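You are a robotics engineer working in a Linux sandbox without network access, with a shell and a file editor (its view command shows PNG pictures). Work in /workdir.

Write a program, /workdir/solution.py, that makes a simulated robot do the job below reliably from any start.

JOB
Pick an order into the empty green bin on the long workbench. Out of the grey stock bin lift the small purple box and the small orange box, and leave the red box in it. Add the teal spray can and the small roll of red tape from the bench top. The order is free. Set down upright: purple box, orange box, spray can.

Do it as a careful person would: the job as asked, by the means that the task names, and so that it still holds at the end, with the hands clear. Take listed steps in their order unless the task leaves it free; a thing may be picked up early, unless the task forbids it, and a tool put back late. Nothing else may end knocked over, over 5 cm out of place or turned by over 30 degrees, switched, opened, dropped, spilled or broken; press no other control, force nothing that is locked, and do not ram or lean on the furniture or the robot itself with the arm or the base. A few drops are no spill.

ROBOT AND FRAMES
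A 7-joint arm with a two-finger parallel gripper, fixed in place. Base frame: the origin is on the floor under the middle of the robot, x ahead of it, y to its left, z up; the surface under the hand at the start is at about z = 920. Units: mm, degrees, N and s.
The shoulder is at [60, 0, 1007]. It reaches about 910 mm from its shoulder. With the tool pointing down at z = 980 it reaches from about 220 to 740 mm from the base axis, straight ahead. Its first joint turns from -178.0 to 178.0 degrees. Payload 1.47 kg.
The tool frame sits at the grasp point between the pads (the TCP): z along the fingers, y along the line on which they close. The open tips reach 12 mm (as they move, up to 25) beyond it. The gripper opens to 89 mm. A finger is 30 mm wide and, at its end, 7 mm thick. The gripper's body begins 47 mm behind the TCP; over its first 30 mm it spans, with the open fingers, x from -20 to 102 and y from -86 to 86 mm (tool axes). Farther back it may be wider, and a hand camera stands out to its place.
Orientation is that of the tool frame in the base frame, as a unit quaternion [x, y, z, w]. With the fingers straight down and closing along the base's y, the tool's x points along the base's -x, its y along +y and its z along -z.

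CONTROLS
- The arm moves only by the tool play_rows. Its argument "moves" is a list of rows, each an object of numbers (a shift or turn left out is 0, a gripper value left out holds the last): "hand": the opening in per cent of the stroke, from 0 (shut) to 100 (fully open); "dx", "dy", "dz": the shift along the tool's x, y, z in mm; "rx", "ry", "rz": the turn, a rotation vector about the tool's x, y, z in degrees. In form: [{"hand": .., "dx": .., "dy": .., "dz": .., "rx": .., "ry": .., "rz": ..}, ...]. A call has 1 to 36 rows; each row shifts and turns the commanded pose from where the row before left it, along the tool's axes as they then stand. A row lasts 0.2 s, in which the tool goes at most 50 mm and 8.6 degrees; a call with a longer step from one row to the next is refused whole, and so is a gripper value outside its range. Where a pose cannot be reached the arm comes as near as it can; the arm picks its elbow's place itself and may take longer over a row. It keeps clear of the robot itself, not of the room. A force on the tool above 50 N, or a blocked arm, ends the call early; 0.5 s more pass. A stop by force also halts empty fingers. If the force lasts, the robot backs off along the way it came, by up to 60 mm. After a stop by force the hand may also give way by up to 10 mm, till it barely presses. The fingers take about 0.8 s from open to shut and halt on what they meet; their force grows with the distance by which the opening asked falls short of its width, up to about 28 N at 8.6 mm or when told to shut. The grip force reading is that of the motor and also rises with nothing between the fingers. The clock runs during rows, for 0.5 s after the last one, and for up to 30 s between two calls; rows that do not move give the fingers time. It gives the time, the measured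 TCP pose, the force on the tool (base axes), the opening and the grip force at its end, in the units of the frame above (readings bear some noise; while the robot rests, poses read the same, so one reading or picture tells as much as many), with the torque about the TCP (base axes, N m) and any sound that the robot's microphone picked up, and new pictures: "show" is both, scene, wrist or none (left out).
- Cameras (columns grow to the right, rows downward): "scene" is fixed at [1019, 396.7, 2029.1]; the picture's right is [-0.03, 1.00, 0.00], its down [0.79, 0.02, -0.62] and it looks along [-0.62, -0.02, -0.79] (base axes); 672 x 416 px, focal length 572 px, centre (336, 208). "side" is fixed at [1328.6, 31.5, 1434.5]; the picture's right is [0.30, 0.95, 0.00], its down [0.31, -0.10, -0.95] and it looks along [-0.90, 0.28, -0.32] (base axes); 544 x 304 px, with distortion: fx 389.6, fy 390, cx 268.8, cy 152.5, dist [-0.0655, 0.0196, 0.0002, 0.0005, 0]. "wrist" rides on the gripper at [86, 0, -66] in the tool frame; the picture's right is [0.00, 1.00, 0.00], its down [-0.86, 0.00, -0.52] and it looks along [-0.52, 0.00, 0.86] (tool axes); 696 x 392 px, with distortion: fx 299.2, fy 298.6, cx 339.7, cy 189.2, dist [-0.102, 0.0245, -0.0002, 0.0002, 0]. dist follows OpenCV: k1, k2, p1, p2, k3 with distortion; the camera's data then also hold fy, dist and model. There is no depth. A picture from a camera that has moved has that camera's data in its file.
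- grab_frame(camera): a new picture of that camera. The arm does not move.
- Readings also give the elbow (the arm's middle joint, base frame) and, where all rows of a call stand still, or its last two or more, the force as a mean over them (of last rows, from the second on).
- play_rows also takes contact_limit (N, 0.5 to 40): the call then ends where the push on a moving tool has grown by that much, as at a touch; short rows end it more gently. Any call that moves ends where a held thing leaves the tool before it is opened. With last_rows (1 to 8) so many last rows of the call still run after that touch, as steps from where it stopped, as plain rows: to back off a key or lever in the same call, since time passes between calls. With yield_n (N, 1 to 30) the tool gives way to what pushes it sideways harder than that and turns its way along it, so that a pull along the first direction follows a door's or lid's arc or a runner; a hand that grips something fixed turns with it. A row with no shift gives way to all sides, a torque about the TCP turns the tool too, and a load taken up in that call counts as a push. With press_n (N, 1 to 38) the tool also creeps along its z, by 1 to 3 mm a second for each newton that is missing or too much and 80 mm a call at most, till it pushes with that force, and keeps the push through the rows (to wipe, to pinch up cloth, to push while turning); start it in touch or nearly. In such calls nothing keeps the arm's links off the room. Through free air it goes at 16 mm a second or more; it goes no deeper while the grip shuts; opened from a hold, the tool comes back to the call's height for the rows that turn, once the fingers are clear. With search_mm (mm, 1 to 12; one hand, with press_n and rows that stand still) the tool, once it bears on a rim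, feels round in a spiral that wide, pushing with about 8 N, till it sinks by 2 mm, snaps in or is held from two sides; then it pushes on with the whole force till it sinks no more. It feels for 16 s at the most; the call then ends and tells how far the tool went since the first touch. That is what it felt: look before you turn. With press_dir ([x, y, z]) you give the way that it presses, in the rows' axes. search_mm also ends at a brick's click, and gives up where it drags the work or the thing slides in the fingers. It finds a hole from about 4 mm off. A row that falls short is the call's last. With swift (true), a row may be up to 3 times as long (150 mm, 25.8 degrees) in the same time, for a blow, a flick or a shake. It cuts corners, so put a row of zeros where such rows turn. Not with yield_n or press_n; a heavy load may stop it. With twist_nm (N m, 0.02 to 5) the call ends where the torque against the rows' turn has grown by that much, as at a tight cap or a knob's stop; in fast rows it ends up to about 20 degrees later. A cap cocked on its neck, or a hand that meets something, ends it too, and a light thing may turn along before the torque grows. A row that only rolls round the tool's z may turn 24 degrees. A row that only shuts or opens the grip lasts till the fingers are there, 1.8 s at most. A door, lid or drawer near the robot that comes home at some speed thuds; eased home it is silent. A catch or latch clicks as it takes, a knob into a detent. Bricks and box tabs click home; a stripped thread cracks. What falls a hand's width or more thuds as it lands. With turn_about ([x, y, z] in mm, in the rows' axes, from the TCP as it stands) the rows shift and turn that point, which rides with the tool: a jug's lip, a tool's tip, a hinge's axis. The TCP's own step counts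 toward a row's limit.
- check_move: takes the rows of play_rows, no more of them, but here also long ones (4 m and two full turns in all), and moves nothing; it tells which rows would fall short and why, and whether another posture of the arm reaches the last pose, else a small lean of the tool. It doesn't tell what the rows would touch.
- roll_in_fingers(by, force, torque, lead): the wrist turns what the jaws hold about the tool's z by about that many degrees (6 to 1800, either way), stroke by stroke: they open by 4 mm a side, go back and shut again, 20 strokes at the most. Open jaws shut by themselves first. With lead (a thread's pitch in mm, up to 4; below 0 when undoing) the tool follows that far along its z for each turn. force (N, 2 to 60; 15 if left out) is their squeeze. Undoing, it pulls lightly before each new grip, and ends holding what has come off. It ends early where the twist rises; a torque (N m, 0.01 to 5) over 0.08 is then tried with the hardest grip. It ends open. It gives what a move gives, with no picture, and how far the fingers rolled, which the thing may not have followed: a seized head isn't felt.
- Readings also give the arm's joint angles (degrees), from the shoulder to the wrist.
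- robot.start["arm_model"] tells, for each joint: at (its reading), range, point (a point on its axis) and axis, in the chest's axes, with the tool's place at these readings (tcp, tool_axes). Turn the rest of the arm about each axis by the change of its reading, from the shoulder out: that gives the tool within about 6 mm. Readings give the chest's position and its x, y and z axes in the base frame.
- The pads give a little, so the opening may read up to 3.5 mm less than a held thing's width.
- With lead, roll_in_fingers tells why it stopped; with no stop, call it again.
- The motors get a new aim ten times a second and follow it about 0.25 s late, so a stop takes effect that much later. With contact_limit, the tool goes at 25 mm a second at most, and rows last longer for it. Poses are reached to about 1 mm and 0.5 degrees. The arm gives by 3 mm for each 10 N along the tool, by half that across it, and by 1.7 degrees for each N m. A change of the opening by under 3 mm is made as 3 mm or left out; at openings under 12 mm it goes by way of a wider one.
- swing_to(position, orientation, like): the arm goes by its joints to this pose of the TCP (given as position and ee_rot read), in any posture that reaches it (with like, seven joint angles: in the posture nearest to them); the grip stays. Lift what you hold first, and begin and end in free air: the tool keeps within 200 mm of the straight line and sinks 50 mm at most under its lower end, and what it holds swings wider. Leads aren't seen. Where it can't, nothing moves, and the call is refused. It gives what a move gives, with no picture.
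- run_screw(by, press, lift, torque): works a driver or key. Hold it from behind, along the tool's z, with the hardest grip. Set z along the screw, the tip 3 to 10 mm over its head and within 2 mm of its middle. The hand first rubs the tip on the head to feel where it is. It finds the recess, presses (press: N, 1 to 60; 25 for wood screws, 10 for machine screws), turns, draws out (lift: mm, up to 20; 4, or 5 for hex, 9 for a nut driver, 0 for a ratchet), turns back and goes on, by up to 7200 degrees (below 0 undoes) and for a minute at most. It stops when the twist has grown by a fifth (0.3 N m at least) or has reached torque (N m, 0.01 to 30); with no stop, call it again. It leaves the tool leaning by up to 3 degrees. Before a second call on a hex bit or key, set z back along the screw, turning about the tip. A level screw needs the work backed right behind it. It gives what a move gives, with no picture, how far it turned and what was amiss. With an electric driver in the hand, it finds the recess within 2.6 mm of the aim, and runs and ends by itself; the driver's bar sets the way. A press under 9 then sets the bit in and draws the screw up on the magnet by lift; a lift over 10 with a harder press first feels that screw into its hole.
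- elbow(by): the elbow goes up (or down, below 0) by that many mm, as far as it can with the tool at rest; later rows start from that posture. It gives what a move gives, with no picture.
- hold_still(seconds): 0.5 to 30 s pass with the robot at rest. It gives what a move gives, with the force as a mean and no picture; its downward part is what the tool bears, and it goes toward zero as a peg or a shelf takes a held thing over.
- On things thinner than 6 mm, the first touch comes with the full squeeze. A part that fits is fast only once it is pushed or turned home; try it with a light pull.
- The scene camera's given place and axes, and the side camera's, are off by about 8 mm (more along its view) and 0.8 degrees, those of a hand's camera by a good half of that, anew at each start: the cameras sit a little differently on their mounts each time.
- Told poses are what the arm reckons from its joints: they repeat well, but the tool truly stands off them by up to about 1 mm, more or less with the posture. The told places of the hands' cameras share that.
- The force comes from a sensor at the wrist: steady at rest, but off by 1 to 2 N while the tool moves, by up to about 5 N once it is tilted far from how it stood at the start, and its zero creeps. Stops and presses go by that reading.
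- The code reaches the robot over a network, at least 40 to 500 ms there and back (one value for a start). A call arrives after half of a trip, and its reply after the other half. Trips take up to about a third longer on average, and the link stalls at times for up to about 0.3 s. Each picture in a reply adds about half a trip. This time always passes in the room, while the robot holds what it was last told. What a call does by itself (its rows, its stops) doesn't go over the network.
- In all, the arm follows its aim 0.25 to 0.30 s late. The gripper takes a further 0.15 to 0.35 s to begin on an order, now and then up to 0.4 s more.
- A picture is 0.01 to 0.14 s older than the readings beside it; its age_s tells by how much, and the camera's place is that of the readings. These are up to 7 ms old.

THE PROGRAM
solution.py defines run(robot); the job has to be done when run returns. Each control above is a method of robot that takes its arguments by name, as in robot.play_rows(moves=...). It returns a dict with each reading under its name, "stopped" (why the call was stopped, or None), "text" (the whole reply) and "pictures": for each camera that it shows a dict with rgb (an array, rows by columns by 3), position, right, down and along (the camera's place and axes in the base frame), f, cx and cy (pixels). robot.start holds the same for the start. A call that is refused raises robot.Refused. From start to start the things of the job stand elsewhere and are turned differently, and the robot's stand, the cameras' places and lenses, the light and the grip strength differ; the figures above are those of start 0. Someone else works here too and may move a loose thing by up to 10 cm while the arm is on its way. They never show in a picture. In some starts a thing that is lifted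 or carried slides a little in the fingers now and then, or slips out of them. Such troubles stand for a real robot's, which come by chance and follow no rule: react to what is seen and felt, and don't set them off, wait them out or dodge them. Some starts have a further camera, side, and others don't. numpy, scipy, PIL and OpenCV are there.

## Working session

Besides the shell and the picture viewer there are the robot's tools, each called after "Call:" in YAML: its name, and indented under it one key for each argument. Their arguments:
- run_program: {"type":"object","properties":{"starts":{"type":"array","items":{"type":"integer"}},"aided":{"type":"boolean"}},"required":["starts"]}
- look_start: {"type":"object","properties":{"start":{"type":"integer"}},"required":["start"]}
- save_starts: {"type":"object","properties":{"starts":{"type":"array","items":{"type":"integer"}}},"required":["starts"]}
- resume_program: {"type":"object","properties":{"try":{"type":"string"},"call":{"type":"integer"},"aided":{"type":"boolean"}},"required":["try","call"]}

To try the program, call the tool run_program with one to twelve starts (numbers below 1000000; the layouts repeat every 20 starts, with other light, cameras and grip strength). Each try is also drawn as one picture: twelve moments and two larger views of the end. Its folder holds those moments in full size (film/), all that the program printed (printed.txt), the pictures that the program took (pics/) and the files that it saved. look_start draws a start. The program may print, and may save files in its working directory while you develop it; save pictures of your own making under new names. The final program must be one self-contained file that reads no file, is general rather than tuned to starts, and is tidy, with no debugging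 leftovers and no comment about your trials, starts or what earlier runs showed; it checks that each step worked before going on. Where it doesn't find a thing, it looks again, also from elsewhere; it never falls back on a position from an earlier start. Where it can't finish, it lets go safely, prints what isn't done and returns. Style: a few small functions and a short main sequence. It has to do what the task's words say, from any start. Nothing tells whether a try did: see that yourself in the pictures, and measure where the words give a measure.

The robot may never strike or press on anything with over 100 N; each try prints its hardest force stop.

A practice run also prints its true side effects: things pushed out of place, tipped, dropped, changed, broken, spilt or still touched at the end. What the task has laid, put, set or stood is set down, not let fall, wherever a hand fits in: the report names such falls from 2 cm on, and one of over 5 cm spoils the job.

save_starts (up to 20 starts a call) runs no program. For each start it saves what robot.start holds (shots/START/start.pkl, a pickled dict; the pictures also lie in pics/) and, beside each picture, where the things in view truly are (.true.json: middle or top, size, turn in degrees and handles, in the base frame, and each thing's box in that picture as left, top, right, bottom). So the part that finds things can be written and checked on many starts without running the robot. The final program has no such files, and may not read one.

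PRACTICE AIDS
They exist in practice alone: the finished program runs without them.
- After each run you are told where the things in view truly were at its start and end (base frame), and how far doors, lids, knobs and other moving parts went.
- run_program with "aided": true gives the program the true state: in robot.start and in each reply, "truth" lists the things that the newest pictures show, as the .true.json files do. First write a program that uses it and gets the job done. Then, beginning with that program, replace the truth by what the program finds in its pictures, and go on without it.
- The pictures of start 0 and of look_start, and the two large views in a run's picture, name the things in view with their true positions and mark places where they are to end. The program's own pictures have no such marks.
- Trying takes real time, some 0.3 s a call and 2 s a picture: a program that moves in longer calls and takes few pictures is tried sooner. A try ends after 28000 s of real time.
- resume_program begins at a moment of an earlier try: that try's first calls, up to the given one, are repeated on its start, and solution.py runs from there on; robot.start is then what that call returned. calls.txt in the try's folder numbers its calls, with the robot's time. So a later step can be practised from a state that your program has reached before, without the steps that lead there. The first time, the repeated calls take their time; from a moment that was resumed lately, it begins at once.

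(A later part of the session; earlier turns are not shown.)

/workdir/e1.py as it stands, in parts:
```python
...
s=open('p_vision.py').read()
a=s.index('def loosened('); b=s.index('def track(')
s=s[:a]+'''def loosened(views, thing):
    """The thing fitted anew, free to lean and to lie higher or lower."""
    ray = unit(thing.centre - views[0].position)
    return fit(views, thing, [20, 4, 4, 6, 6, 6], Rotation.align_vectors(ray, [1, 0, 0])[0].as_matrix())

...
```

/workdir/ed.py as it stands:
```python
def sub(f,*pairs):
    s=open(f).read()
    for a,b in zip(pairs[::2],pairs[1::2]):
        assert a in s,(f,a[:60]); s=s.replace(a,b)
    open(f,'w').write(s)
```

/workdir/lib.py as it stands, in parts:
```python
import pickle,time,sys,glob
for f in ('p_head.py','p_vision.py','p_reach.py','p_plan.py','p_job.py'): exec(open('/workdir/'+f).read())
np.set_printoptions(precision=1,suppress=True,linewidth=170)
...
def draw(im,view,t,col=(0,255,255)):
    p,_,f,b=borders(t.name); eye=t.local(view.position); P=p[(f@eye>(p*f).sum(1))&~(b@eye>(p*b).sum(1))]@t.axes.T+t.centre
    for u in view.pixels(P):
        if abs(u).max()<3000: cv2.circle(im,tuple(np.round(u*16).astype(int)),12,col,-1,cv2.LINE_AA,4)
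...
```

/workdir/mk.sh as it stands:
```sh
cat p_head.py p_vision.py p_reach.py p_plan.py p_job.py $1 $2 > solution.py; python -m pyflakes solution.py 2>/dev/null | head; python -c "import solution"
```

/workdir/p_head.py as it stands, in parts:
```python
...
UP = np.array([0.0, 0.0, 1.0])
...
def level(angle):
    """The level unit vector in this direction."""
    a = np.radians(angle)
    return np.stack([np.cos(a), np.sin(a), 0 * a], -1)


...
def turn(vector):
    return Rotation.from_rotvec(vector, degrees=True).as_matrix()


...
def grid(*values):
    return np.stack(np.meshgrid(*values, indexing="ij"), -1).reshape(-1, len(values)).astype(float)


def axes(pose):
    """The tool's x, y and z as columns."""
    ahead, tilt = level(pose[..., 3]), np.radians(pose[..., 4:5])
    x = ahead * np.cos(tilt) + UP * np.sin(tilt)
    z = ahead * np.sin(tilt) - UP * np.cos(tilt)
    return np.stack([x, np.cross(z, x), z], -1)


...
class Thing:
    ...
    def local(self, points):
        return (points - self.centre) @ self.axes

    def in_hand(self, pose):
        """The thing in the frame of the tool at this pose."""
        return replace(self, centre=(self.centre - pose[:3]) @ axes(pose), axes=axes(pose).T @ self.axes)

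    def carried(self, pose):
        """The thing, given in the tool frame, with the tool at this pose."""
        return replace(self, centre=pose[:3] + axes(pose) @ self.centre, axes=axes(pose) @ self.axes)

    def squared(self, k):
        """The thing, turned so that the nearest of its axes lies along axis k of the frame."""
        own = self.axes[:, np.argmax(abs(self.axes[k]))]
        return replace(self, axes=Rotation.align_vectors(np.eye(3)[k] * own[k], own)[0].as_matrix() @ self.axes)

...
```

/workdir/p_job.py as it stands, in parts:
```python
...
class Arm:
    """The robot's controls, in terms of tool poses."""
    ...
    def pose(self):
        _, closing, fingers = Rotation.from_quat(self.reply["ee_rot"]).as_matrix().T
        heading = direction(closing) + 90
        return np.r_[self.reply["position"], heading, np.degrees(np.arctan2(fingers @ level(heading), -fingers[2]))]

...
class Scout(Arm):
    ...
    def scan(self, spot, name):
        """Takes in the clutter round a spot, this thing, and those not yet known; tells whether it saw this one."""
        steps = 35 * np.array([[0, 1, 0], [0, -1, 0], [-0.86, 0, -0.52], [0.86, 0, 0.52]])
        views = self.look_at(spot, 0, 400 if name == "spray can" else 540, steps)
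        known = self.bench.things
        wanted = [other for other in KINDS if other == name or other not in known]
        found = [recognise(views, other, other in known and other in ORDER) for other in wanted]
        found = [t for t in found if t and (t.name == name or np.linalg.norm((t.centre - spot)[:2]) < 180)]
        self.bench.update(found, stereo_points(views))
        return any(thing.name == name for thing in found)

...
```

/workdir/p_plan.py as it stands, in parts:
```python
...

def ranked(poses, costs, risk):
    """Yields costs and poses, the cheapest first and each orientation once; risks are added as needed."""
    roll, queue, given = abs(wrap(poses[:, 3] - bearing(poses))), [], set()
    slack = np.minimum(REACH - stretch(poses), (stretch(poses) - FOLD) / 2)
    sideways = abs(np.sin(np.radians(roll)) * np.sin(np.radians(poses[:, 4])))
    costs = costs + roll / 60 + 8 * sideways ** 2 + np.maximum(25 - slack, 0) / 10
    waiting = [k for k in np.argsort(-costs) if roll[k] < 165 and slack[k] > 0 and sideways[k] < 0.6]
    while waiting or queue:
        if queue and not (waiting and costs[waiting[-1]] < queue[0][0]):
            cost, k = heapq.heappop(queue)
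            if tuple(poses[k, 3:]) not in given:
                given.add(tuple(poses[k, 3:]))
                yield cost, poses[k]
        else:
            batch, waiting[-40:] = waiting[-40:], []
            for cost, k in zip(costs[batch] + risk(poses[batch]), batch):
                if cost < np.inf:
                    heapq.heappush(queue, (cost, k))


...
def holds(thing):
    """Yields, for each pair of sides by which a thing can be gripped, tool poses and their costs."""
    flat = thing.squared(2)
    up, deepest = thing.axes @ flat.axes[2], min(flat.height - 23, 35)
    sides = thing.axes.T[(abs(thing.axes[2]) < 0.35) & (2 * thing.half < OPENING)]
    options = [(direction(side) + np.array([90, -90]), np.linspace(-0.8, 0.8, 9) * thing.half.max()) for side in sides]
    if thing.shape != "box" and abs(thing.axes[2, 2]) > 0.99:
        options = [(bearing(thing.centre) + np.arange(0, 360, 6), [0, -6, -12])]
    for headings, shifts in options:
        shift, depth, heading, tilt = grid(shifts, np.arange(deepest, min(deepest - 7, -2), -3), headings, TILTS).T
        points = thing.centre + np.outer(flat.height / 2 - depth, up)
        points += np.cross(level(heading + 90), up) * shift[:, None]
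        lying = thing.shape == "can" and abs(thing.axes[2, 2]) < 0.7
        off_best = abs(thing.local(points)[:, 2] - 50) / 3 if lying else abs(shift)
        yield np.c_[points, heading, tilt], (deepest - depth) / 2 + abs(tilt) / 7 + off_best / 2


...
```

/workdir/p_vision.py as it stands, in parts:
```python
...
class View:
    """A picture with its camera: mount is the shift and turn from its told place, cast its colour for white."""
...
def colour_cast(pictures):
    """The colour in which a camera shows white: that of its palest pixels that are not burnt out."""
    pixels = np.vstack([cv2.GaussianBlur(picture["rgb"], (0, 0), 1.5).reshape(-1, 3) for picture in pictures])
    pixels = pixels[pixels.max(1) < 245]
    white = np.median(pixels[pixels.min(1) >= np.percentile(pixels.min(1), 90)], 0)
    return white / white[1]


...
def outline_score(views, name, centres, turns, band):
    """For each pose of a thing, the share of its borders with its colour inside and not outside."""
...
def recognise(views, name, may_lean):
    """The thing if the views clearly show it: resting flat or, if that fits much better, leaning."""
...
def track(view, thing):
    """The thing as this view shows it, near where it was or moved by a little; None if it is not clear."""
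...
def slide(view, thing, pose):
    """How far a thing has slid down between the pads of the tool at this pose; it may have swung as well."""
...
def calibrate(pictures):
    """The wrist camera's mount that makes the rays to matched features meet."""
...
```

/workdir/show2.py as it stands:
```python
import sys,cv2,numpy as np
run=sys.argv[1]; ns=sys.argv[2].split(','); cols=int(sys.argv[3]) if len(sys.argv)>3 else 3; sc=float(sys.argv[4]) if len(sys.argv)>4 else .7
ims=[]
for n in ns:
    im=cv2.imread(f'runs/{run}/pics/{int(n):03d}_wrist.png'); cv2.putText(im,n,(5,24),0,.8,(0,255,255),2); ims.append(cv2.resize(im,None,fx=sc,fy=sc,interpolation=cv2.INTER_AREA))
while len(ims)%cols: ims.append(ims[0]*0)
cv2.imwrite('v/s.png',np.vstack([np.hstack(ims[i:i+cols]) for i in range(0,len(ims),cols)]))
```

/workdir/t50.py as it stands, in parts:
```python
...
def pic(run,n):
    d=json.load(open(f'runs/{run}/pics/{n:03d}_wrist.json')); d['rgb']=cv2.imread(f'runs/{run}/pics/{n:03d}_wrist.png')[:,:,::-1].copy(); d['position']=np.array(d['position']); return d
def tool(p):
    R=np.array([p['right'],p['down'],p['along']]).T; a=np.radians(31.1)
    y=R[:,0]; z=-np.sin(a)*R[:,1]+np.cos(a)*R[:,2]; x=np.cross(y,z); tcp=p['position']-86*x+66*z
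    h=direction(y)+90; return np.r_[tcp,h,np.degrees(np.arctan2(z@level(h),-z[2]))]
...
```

View /workdir/v/s.png

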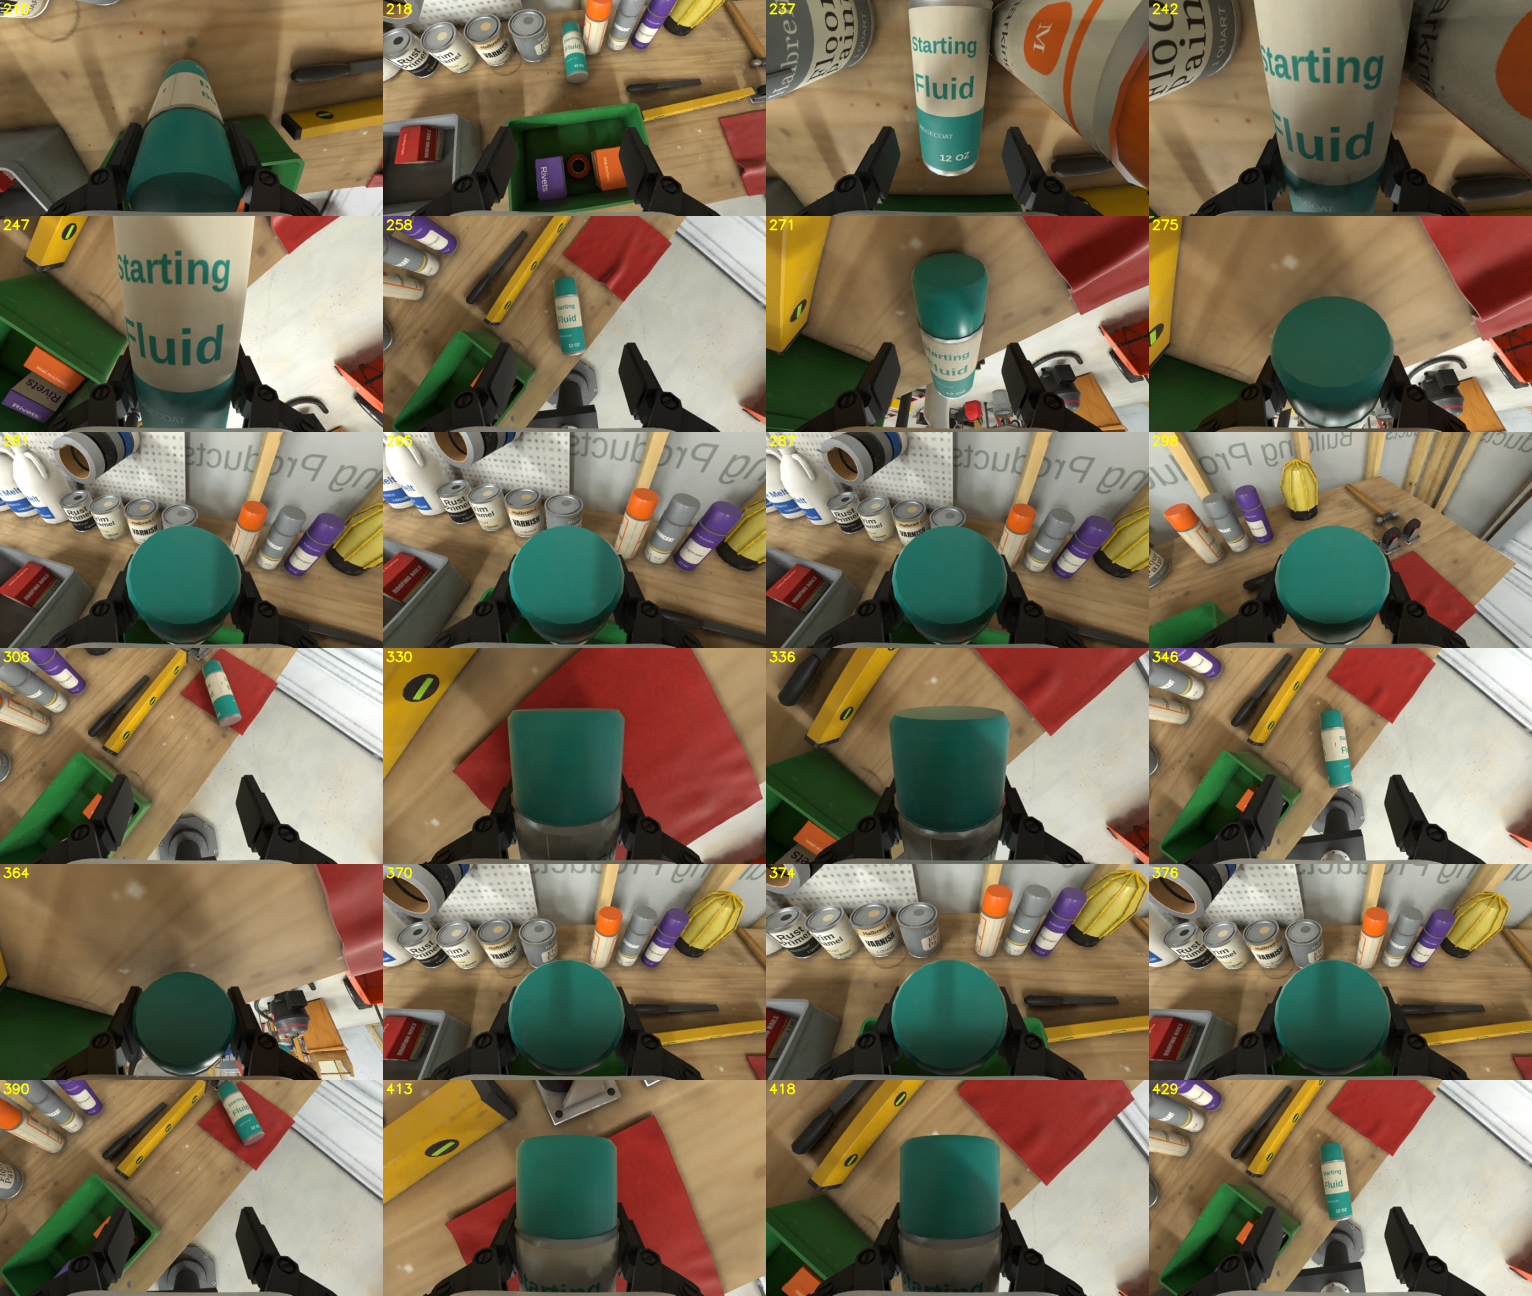

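```bash
cd /workdir; export OMP_NUM_THREADS=1
cat > t61.py <<'E'
from t50 import *
run='038_start256'
ns=sorted(int(f[-14:-11]) for f in glob.glob(f'runs/{run}/pics/0[012]?_wrist.json'))[1:5]
P=[pic(run,n) for n in ns]; mount=calibrate(P); cast=colour_cast(P)
V=lambda n:View(pic(run,n),mount,cast)
ims=[]
for far,close,held in ((258,271,(275,281,285,287,298)),(346,360,(364,370,374,376)),(429,442,(446,452,456,458,469)),(308,326,(330,336)),(567,585,(589,595,599,612))):
    t=recognise([V(far)],'spray can',False); t=track(V(close),t)
    g=tool(pic(run,held[0])); g=g-[0,0,25,0,0]
    load=t.in_hand(g).squared(1); load=replace(load,centre=load.centre*[1,0,1]); print(far,t.score,t.centre,t.axes[:,2]*100,'load',load.centre,'along can',t.local(g[:3]))
    for n in held:
        v=V(n); pose=tool(pic(run,n)); thing=load.carried(pose)
        across, along, swing, drop = grid([-2, 0, 2], [-1, 1], np.arange(-90, 91, 3), np.arange(0, 41, 2)).T
        closing = axes(pose)[:, 1]
        turns, shifts = turn(np.outer(swing, closing)), np.c_[across, along, -drop] @ [np.cross(closing, UP), closing, UP]
        centres = pose[:3] + turns @ (thing.centre - pose[:3]) + shifts
        sc = outline_score([v], thing.name, centres, turns @ thing.axes, 2)
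        k=sc.argmax(); b=Thing(thing.name,centres[k],turns[k]@thing.axes)
        prof=[sc[swing==s].max() for s in range(-90,91,9)]
        print(' ',n,'tilt',pose[4].round(),'swing',swing[k],'drop',drop[k],'score',sc[k].round(2),'lean',np.degrees(np.arccos(b.axes[2,2])).round(),' '.join(f'{x*100:3.0f}' for x in prof))
        im=v.rgb[:,:,::-1].copy(); draw(im,v,b); cv2.putText(im,str(n),(5,24),0,.8,(0,255,255),2); ims.append(cv2.resize(im,None,fx=.55,fy=.55,interpolation=cv2.INTER_AREA))
while len(ims)%4: ims.append(ims[0]*0)
cv2.imwrite('v/s.png',np.vstack([np.hstack(ims[i:i+4]) for i in range(0,len(ims),4)]))
E
python t61.py
```

```text
258 0.4508440709207596 [561.2 -69.7 953. ] [100.    1.7   0. ] load [-60.    0.   15.7] along can [ 0.3 -0.7 62. ]
  275 tilt -15.0 swing 15.0 drop 6.0 score 0.87 lean 75.0  18  19  19  19  21  22  21  19  46  48  63  87  86  85  63  41  42  40  24  22  18
  281 tilt 75.0 swing 9.0 drop 6.0 score 0.85 lean 9.0  20  20  20  22  27  28  26  30  37  50  64  85  68  48  18  11   9  15   5   8   6
  285 tilt 75.0 swing 12.0 drop 6.0 score 0.85 lean 12.0  20  20  20  25  28  25  26  34  38  51  64  85  70  48  19  10   9  16   6   8   6
  287 tilt 75.0 swing 6.0 drop 6.0 score 0.85 lean 6.0  20  20  21  22  28  27  27  30  37  50  64  85  68  47  18  11   9  14   5   8   6
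  298 tilt 76.0 swing 3.0 drop 6.0 score 0.84 lean 3.0  20  20  20  24  37  32  28  25  35  49  75  81  62  47  17  14   9  14   6   9   6
346 0.3408814705520227 [531.7 -67.  953. ] [100.  -3.   0.] load [-74.9   0.   32.9] along can [ 1.3  3.  81.7]
  364 tilt -25.0 swing 3.0 drop 0.0 score 0.65 lean 87.0  26  26  28  25  20  18  27  38  47  46  60  58  59  59  57  42  44  18  15  12  12
  370 tilt 65.0 swing 66.0 drop 0.0 score 0.3 lean 66.0  20  16   8   4   7   7   6   7   4  19  23  23  20  16  16  21  25  27  29  15  17
  374 tilt 65.0 swing 66.0 drop 0.0 score 0.29 lean 66.0  21  17   8   8   7   7   7   4   4  18  23  22  20  17  18  23  24  27  28  15  17
  376 tilt 65.0 swing 72.0 drop 0.0 score 0.3 lean 72.0  20  16   6   5   5   7   6   6   5  21  23  22  21  16  15  21  24  27  30  15  17
429 0.33244090696882994 [531.6 -70.3 953. ] [100.   -1.7   0. ] load [-72.9   0.   32.3] along can [ 1.5  5.3 79.7]
  446 tilt -25.0 swing 0.0 drop 0.0 score 0.64 lean 90.0  28  28  29  25  24  23  29  41  49  52  64  63  61  61  60  42  46  22  14  11  11
  452 tilt 66.0 swing 36.0 drop 0.0 score 0.59 lean 37.0  29  26  22  22  17  24  32  34  36  45  37  36  41  46  59  50  18  14  16  14  15
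  456 tilt 66.0 swing 36.0 drop 0.0 score 0.54 lean 37.0  24  33  27  20  18  25  32  32  40  42  38  39  38  48  54  45  15  16  15  14  13
  458 tilt 65.0 swing 36.0 drop 0.0 score 0.62 lean 36.0  28  35  28  24  23  27  32  36  37  42  38  35  43  54  62  44  19  14  14  14  14
  469 tilt 65.0 swing 30.0 drop 0.0 score 0.45 lean 30.0  21  25  22  19  16  26  33  33  32  34  34  29  33  40  43  29  15  17  14  17  14
308 0.47382409359493494 [ 714.8 -195.9  953. ] [99.3 11.6  0. ] load [-39.9   0.  -12.6] along can [ 2.  -0.1 41.8]
  330 tilt 15.0 swing 9.0 drop 0.0 score 0.55 lean 81.0   9   3   1   1  13  13  11  14  23  25  40  55  40  39  46  43  43  45  22  13   7
  336 tilt 15.0 swing 48.0 drop 20.0 score 0.54 lean 42.0  10   0  10  12   5   4   3   3   7  17  26  45  34  34  35  51  54  46  30  16   8
567 0.4601785733524321 [539.9   2.  953. ] [-99.8   7.    0. ] load [11.6  0.  19.5] along can [-11.2  -1.3  19.7]
  589 tilt 30.0 swing 3.0 drop 0.0 score 0.61 lean 93.0  11  14  12   4  -1   3   5  15  21  31  59  44  28  18  16  11  26   0   0   0   0
  595 tilt -60.0 swing 0.0 drop 0.0 score 0.55 lean 0.0  10  10  14  12  13  11  12  15  19  22  55  44  20  16  12  14  23  19   0   0   0
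  599 tilt -60.0 swing -84.0 drop 0.0 score 0.14 lean 84.0   6   9   8   6   5   5   7   7   8   5   8   6   3   6   6   9  11   6   0   0   0
  612 tilt -60.0 swing 0.0 drop 2.0 score 0.51 lean 0.0   8  11   9  11  12  13  11  13  18  23  51  43  19  15  13  12  20  26   0   0   0
```

View /workdir/v/s.png

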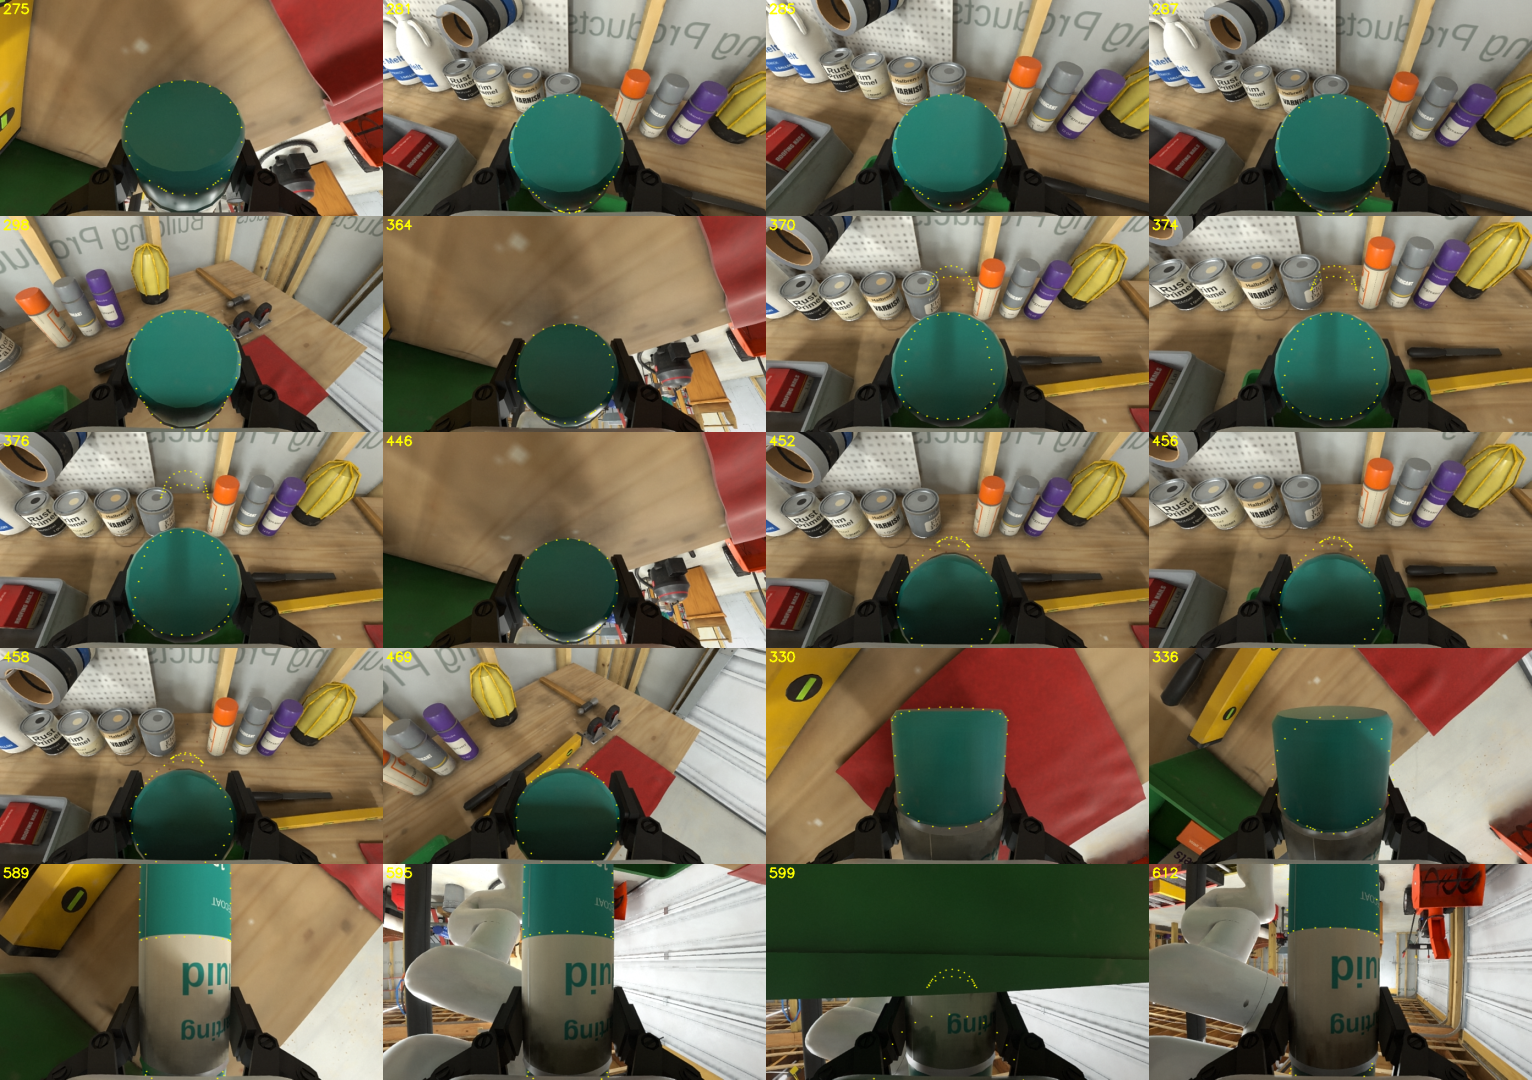

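```bash
cd /workdir; export OMP_NUM_THREADS=1; sed -n '535,560p' runs/038_start256/calls.txt | tr '\n' '|'; ls runs/038_start256/film; for r in 021_start22 024_start22 026_start22; do grep -h "choose_grasp.*can\|check_load.*can\|set_down" runs/$r/out.txt | tail -5 | cut -c1-200; done; sh mk.sh d_spy.py
```

```text
535 919.3 s grab_frame|536 923.2 s play_rows|537 923.4 s grab_frame|538 927.3 s play_rows|539 929.6 s play_rows|540 931.4 s play_rows|541 931.6 s grab_frame|542 932.3 s check_move|543 935.7 s play_rows|544 941.9 s play_rows|545 943.8 s play_rows|546 944.0 s grab_frame|547 944.6 s check_move|548 945.9 s play_rows|549 953.1 s play_rows|550 953.4 s grab_frame|551 955.9 s play_rows|552 956.0 s grab_frame|553 956.6 s check_move|554 958.0 s play_rows|555 965.1 s play_rows|556 965.3 s grab_frame|557 967.8 s play_rows|558 968.0 s grab_frame|559 968.5 s check_move|560 969.9 s play_rows|00_0s.png
01_34s.png
02_87s.png
03_131s.png
04_186s.png
05_262s.png
06_334s.png
07_464s.png
08_645s.png
09_796s.png
10_936s.png
11_1052s.png
   set_down #207 t330 cpu0 True [ 380.5  503.2 1062.6   75.    90. ] r597 roll17 dz 2.0 uv [-220.5 -347.6]
   choose_grasp #213 t337 cpu0 spray can [ 381.6  509.5 1085.    57.7    0. ] r602 roll0 cost 2.4 depth 35
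   check_load #225 t355 cpu0 drop -6.0 [ 0.4  0.1 59.2] can s0.45 up[0.0, -0.0, 1.0] err [ 4.7  0.1 -6.1]
   check_load #230 t362 cpu0 drop 0.0 [ 0.4  0.1 59.2] can s0.45 up[0.0, -0.0, 1.0] err [ 3.8  0.4 -6.2] tilt 1
   set_down #235 t375 cpu0 True [ 472.6  126.4 1082.2   10.2   -0.1] r432 roll-7 dz 6.5 uv [-47.8  -0.3]
   choose_grasp #629 t1646 cpu1 spray can None cost inf depth 0
   choose_grasp #644 t1662 cpu1 spray can None cost inf depth 0
   choose_grasp #659 t1678 cpu1 spray can None cost inf depth 0
   choose_grasp #674 t1694 cpu1 spray can None cost inf depth 0
   choose_grasp #689 t1710 cpu1 spray can None cost inf depth 0
```

Call:
run_program:
  starts: [256]
  aided: true

```text
start 256: the program ran to its end; ended at 349 s after 210 calls; force stops 0; side effects: none; picture: runs/039_start256/film.png
truly, at the start (base frame, mm): rivets box middle [134.0, 460.0, 965.0], turned -135.0 degrees; green parts bin top [389.0, 219.0, 923.0], turned -135.0 degrees; wall anchors box middle [35.0, 559.0, 965.0], turned -135.0 degrees; starting fluid spray can middle [530.0, 354.0, 1020.0], turned 55.0 degrees; electrical tape roll middle [152.0, 235.0, 929.0], turned 45.0 degrees; parts bin middle [389.0, 219.0, 980.0], turned -135.0 degrees; duct tape roll middle [387.0, 670.0, 1211.0], turned -45.0 degrees; parts bin middle [113.0, 537.0, 980.0], turned -135.0 degrees; roofing nails box middle [148.0, 573.0, 965.0], turned -135.0 degrees; friction tape roll middle [420.0, 703.0, 1211.0], turned -45.0 degrees
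truly, at the end (base frame, mm): rivets box middle [314.0, 244.0, 965.0], turned -135.0 degrees; green parts bin top [389.0, 219.0, 923.0], turned -135.0 degrees; wall anchors box middle [412.0, 145.0, 965.0], turned -135.0 degrees; starting fluid spray can middle [423.0, 251.0, 1023.0], turned 48.0 degrees; electrical tape roll middle [369.0, 201.0, 932.0], turned 6.0 degrees; parts bin middle [389.0, 219.0, 980.0], turned -135.0 degrees
```

```bash
cd /workdir; export OMP_NUM_THREADS=1; sh mk.sh; cmp solution.py sol_037.py; cat > t62.py <<'E'
import sys,glob
run=sys.argv[1]; calls=[l.split() for l in open(f'runs/{run}/calls.txt')]
g=[c for c in calls if c[3]=='grab_frame']; p=sorted(f.split('/')[-1][:-4] for f in glob.glob(f'runs/{run}/pics/*.png') if '/000' not in f)
print(len(g),len(p))
for c,n in zip(g,p):
    if int(n[:3]) in map(int,sys.argv[2:]): print(n,'call',c[0],c[1])
E
python t62.py 038_start256 205 210 218 258 308 346 487 510 518 541 557 567 589 599; sed -n '496,520p' runs/038_start256/calls.txt | tr '\n' '|'; cat d_exp5.py; python show2.py 038_start256 469,480,487,506,510,518,537,541,557,560,563,567 3 .7
```

```text
153 153
205_wrist call 177 312.8
210_wrist call 181 321.5
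218_wrist call 189 332.3
258_wrist call 225 406.0
308_wrist call 272 475.6
346_wrist call 308 547.8
487_wrist call 442 770.2
510_wrist call 464 804.3
518_wrist call 472 815.1
541_wrist call 494 852.8
557_wrist call 509 888.1
567_wrist call 519 897.6
589_wrist call 541 931.6
599_wrist call 550 953.4
496 856.3 s play_rows|497 860.2 s play_rows|498 860.6 s check_move|499 861.7 s play_rows|500 865.4 s play_rows|501 867.0 s play_rows|502 872.9 s play_rows|503 877.2 s play_rows|504 878.8 s play_rows|505 879.0 s check_move|506 883.4 s play_rows|507 886.6 s play_rows|508 887.8 s play_rows|509 888.1 s grab_frame|510 888.5 s check_move|511 890.0 s play_rows|512 890.2 s grab_frame|513 890.7 s check_move|514 892.8 s play_rows|515 893.1 s grab_frame|516 894.1 s check_move|517 895.3 s play_rows|518 897.5 s play_rows|519 897.6 s grab_frame|520 899.3 s play_rows|

# dev only: tape and purple box were set down before
_isdone=Picker.is_done
def _is_done(s,name):
    if name in('tape','purple box'): s.placed.add(name)
    return _isdone(s,name)
Picker.is_done=_is_done
```

View /workdir/v/s.png

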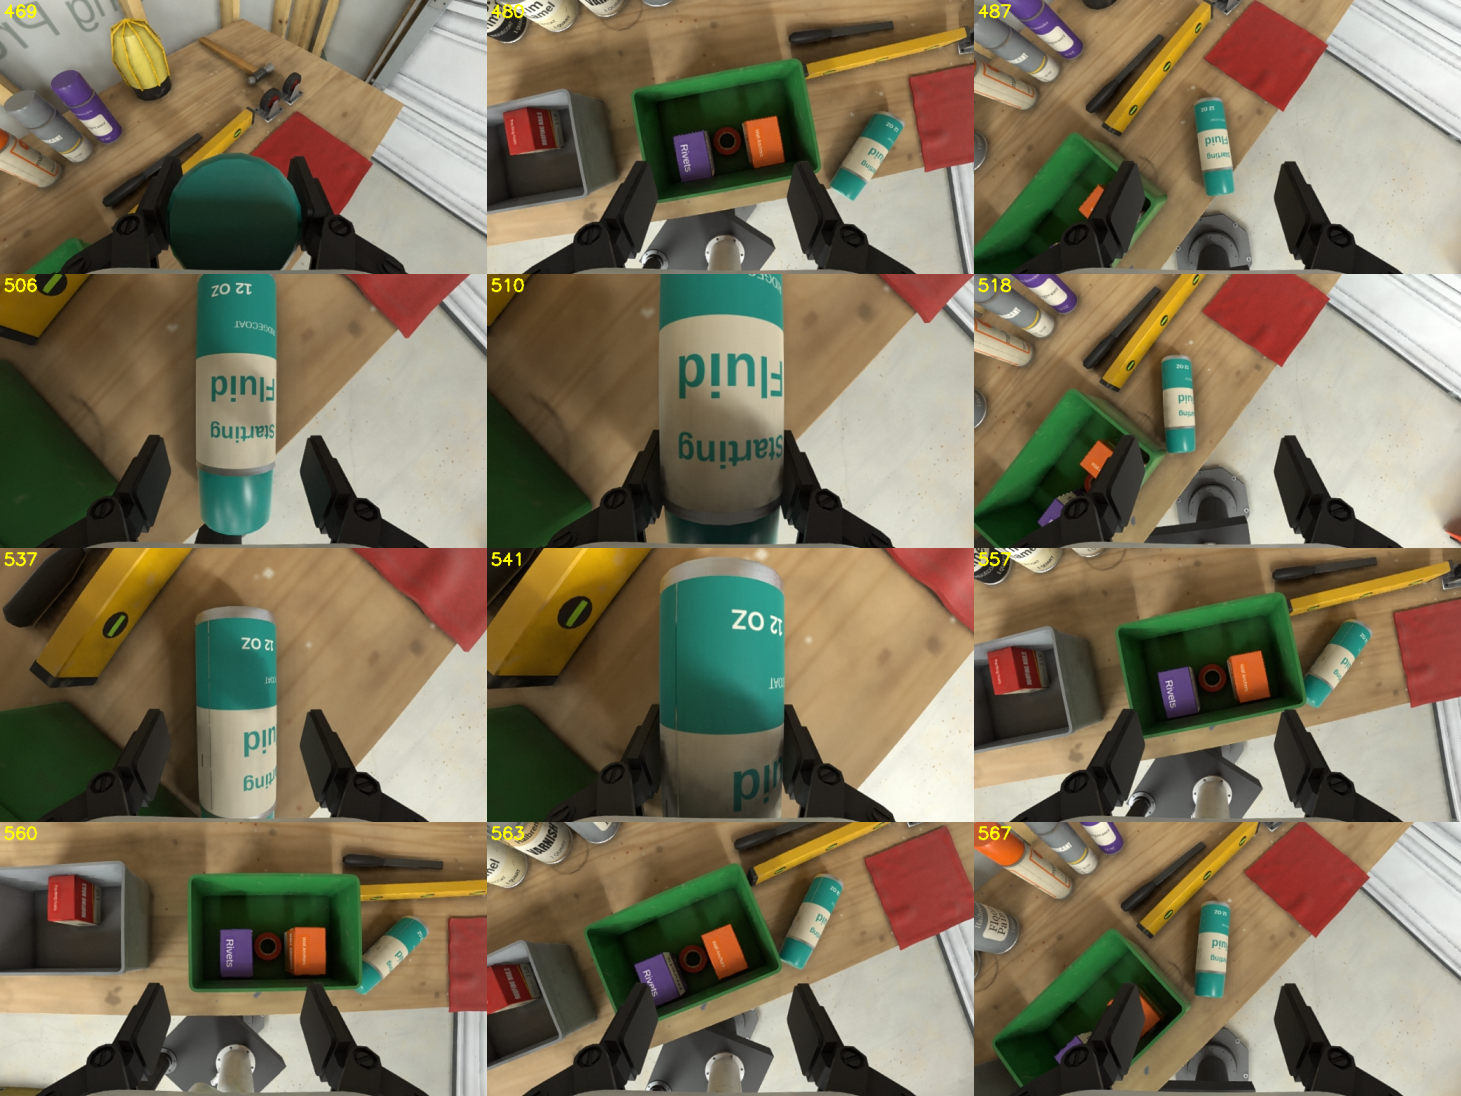

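View /workdir/runs/038_start256/film/10_936s.png

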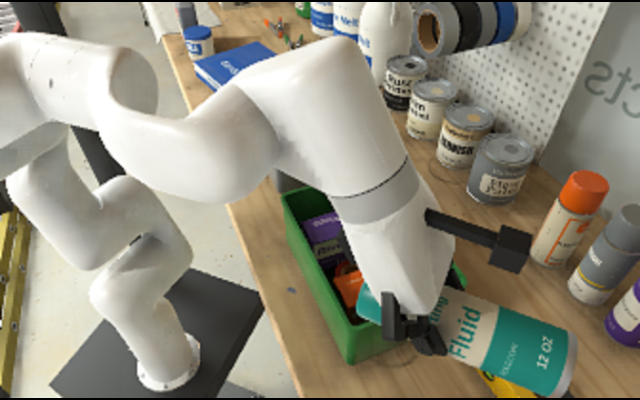

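```bash
cd /workdir; cat > d_peek.py <<'E'

def run(robot):
    r=robot.start; print(r['text'][:900]); a=Arm(robot); print(a.pose)
    for c in ('scene','wrist'):
        q=robot.grab_frame(camera=c)
    print([(t['name'],t.get('centre'),t.get('tilt'),t.get('yaw')) for t in q.get('truth',[]) if 'spray' in t['name']])
E
sh mk.sh d_peek.py
```

```text
(no output)
```

Call:
resume_program:
  try: "038_start256"
  call: 497
  aided: true

```text
start 256: the program ran to its end; ended at 861 s after 2 calls; force stops 1, the hardest at 50 N; side effects: starting fluid spray can is still touched; picture: runs/040_start256/film.png
truly, at the start (base frame, mm): rivets box middle [134.0, 460.0, 965.0], turned -135.0 degrees; green parts bin top [389.0, 219.0, 923.0], turned -135.0 degrees; wall anchors box middle [35.0, 559.0, 965.0], turned -135.0 degrees; starting fluid spray can middle [530.0, 354.0, 1020.0], turned 55.0 degrees; electrical tape roll middle [152.0, 235.0, 929.0], turned 45.0 degrees; parts bin middle [389.0, 219.0, 980.0], turned -135.0 degrees; duct tape roll middle [387.0, 670.0, 1211.0], turned -45.0 degrees; parts bin middle [113.0, 537.0, 980.0], turned -135.0 degrees; roofing nails box middle [148.0, 573.0, 965.0], turned -135.0 degrees; friction tape roll middle [420.0, 703.0, 1211.0], turned -45.0 degrees
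truly, at the end (base frame, mm): rivets box middle [314.0, 243.0, 965.0], turned -135.0 degrees; wall anchors box middle [414.0, 146.0, 965.0], turned -135.0 degrees; starting fluid spray can middle [435.0, -8.0, 1151.0], turned -135.0 degrees; electrical tape roll middle [373.0, 205.0, 932.0], turned 13.0 degrees; parts bin middle [389.0, 219.0, 980.0], turned -135.0 degrees; spirit level middle [733.0, 25.0, 946.0], turned -41.0 degrees; flat file middle [739.0, 123.0, 930.0], turned -45.0 degrees
truly, parts that move: first caster wheel turns from 0 (shut) to 360 (open) degrees: -0 at the start, -0 to -0 on the way, -0 at the end; second caster wheel turns from 0 (shut) to 360 (open) degrees: 0 at the start, 0 to 0 on the way, 0 at the end
t: 860.2
position: [437.5, -8.0, 1152.4]
ee_rot: [0.879, 0.0, -0.476, 0.002]
force: [-1.1, -0.8, -6.6]
moment: [0.07, -0.04, -0.18]
gripper_width: 63.6
finger_force: 27.8
joint angles: [-5.1, 39.2, 10.3, 38.6, -3.8, 159.4, 3.5]
elbow: [285.1, -10.9, 1201.0]
joints allow a turn about the tool's z of: [190.0, -190.0]
the forearm leant on something, up to 19 N
chest position: [-0.0, -0.1, 1007.1]
chest axes: [[1.0, 0.0, -0.0001], [0.0, 1.0, 0.0], [0.0001, 0.0, 1.0]]
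stops so far: 1, the hardest at 50 N
stopped in row 15: the force on the tool passed its limit at 50 N (the readings are from after the stop); the commanded pose is now the measured one
[ 4.37500000e+02 -8.00000000e+00  1.15240000e+03  1.09176954e-01
 -5.68736118e+01]
[('starting fluid spray can', [435.0, -8.0, 1151.0], 6, -135.0)]
```

```bash
cd /workdir; sh mk.sh; ls runs | tail -2; ls runs/040*/pics | tail
```

```text
039_start256
040_start256
550_scene.json
550_scene.png
551_wrist.json
551_wrist.png
```

```bash
cd /workdir; export OMP_NUM_THREADS=1
cp p_plan.py p_plan_037.txt; cp p_reach.py p_reach_037.txt
python - <<'E'
from ed import sub
sub('p_reach.py','''    sideways = abs(np.sin(np.radians(roll)) * np.sin(np.radians(poses[:, 4])))
    costs = costs + roll / 60 + 8 * sideways ** 2 + np.maximum(25 - slack, 0) / 10
    waiting = [k for k in np.argsort(-costs) if roll[k] < 165 and slack[k] > 0 and sideways[k] < 0.6]
''','''    outward, sideways, _ = level(roll).T * np.sin(np.radians(poses[:, 4]))
    costs = costs + roll / 60 + 8 * sideways ** 2 + np.maximum(25 - slack, 0) / 10 + np.maximum(-30 - poses[:, 4], 0)
    possible = (roll < 165) & (slack > 0) & (abs(sideways) < 0.6) & (outward > -0.55)
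    waiting = [k for k in np.argsort(-costs) if possible[k]]
''','''        lying = thing.shape == "can" and abs(thing.axes[2, 2]) < 0.7
        off_best = abs(thing.local(points)[:, 2] - 50) / 3 if lying else abs(shift)
        yield np.c_[points, heading, tilt], (deepest - depth) / 2 + abs(tilt) / 7 + off_best / 2
''','''        yield np.c_[points, heading, tilt], (deepest - depth) / 2 + abs(tilt) / 7 + abs(shift) / 2
''') if 'def ranked' in open('p_reach.py').read() else None
E
grep -n "def ranked\|def holds" p_*.py
```

```text
p_head.py:194:    def holds(self, points):
p_plan.py:5:def ranked(poses, costs, risk):
p_plan.py:41:def holds(thing):
```

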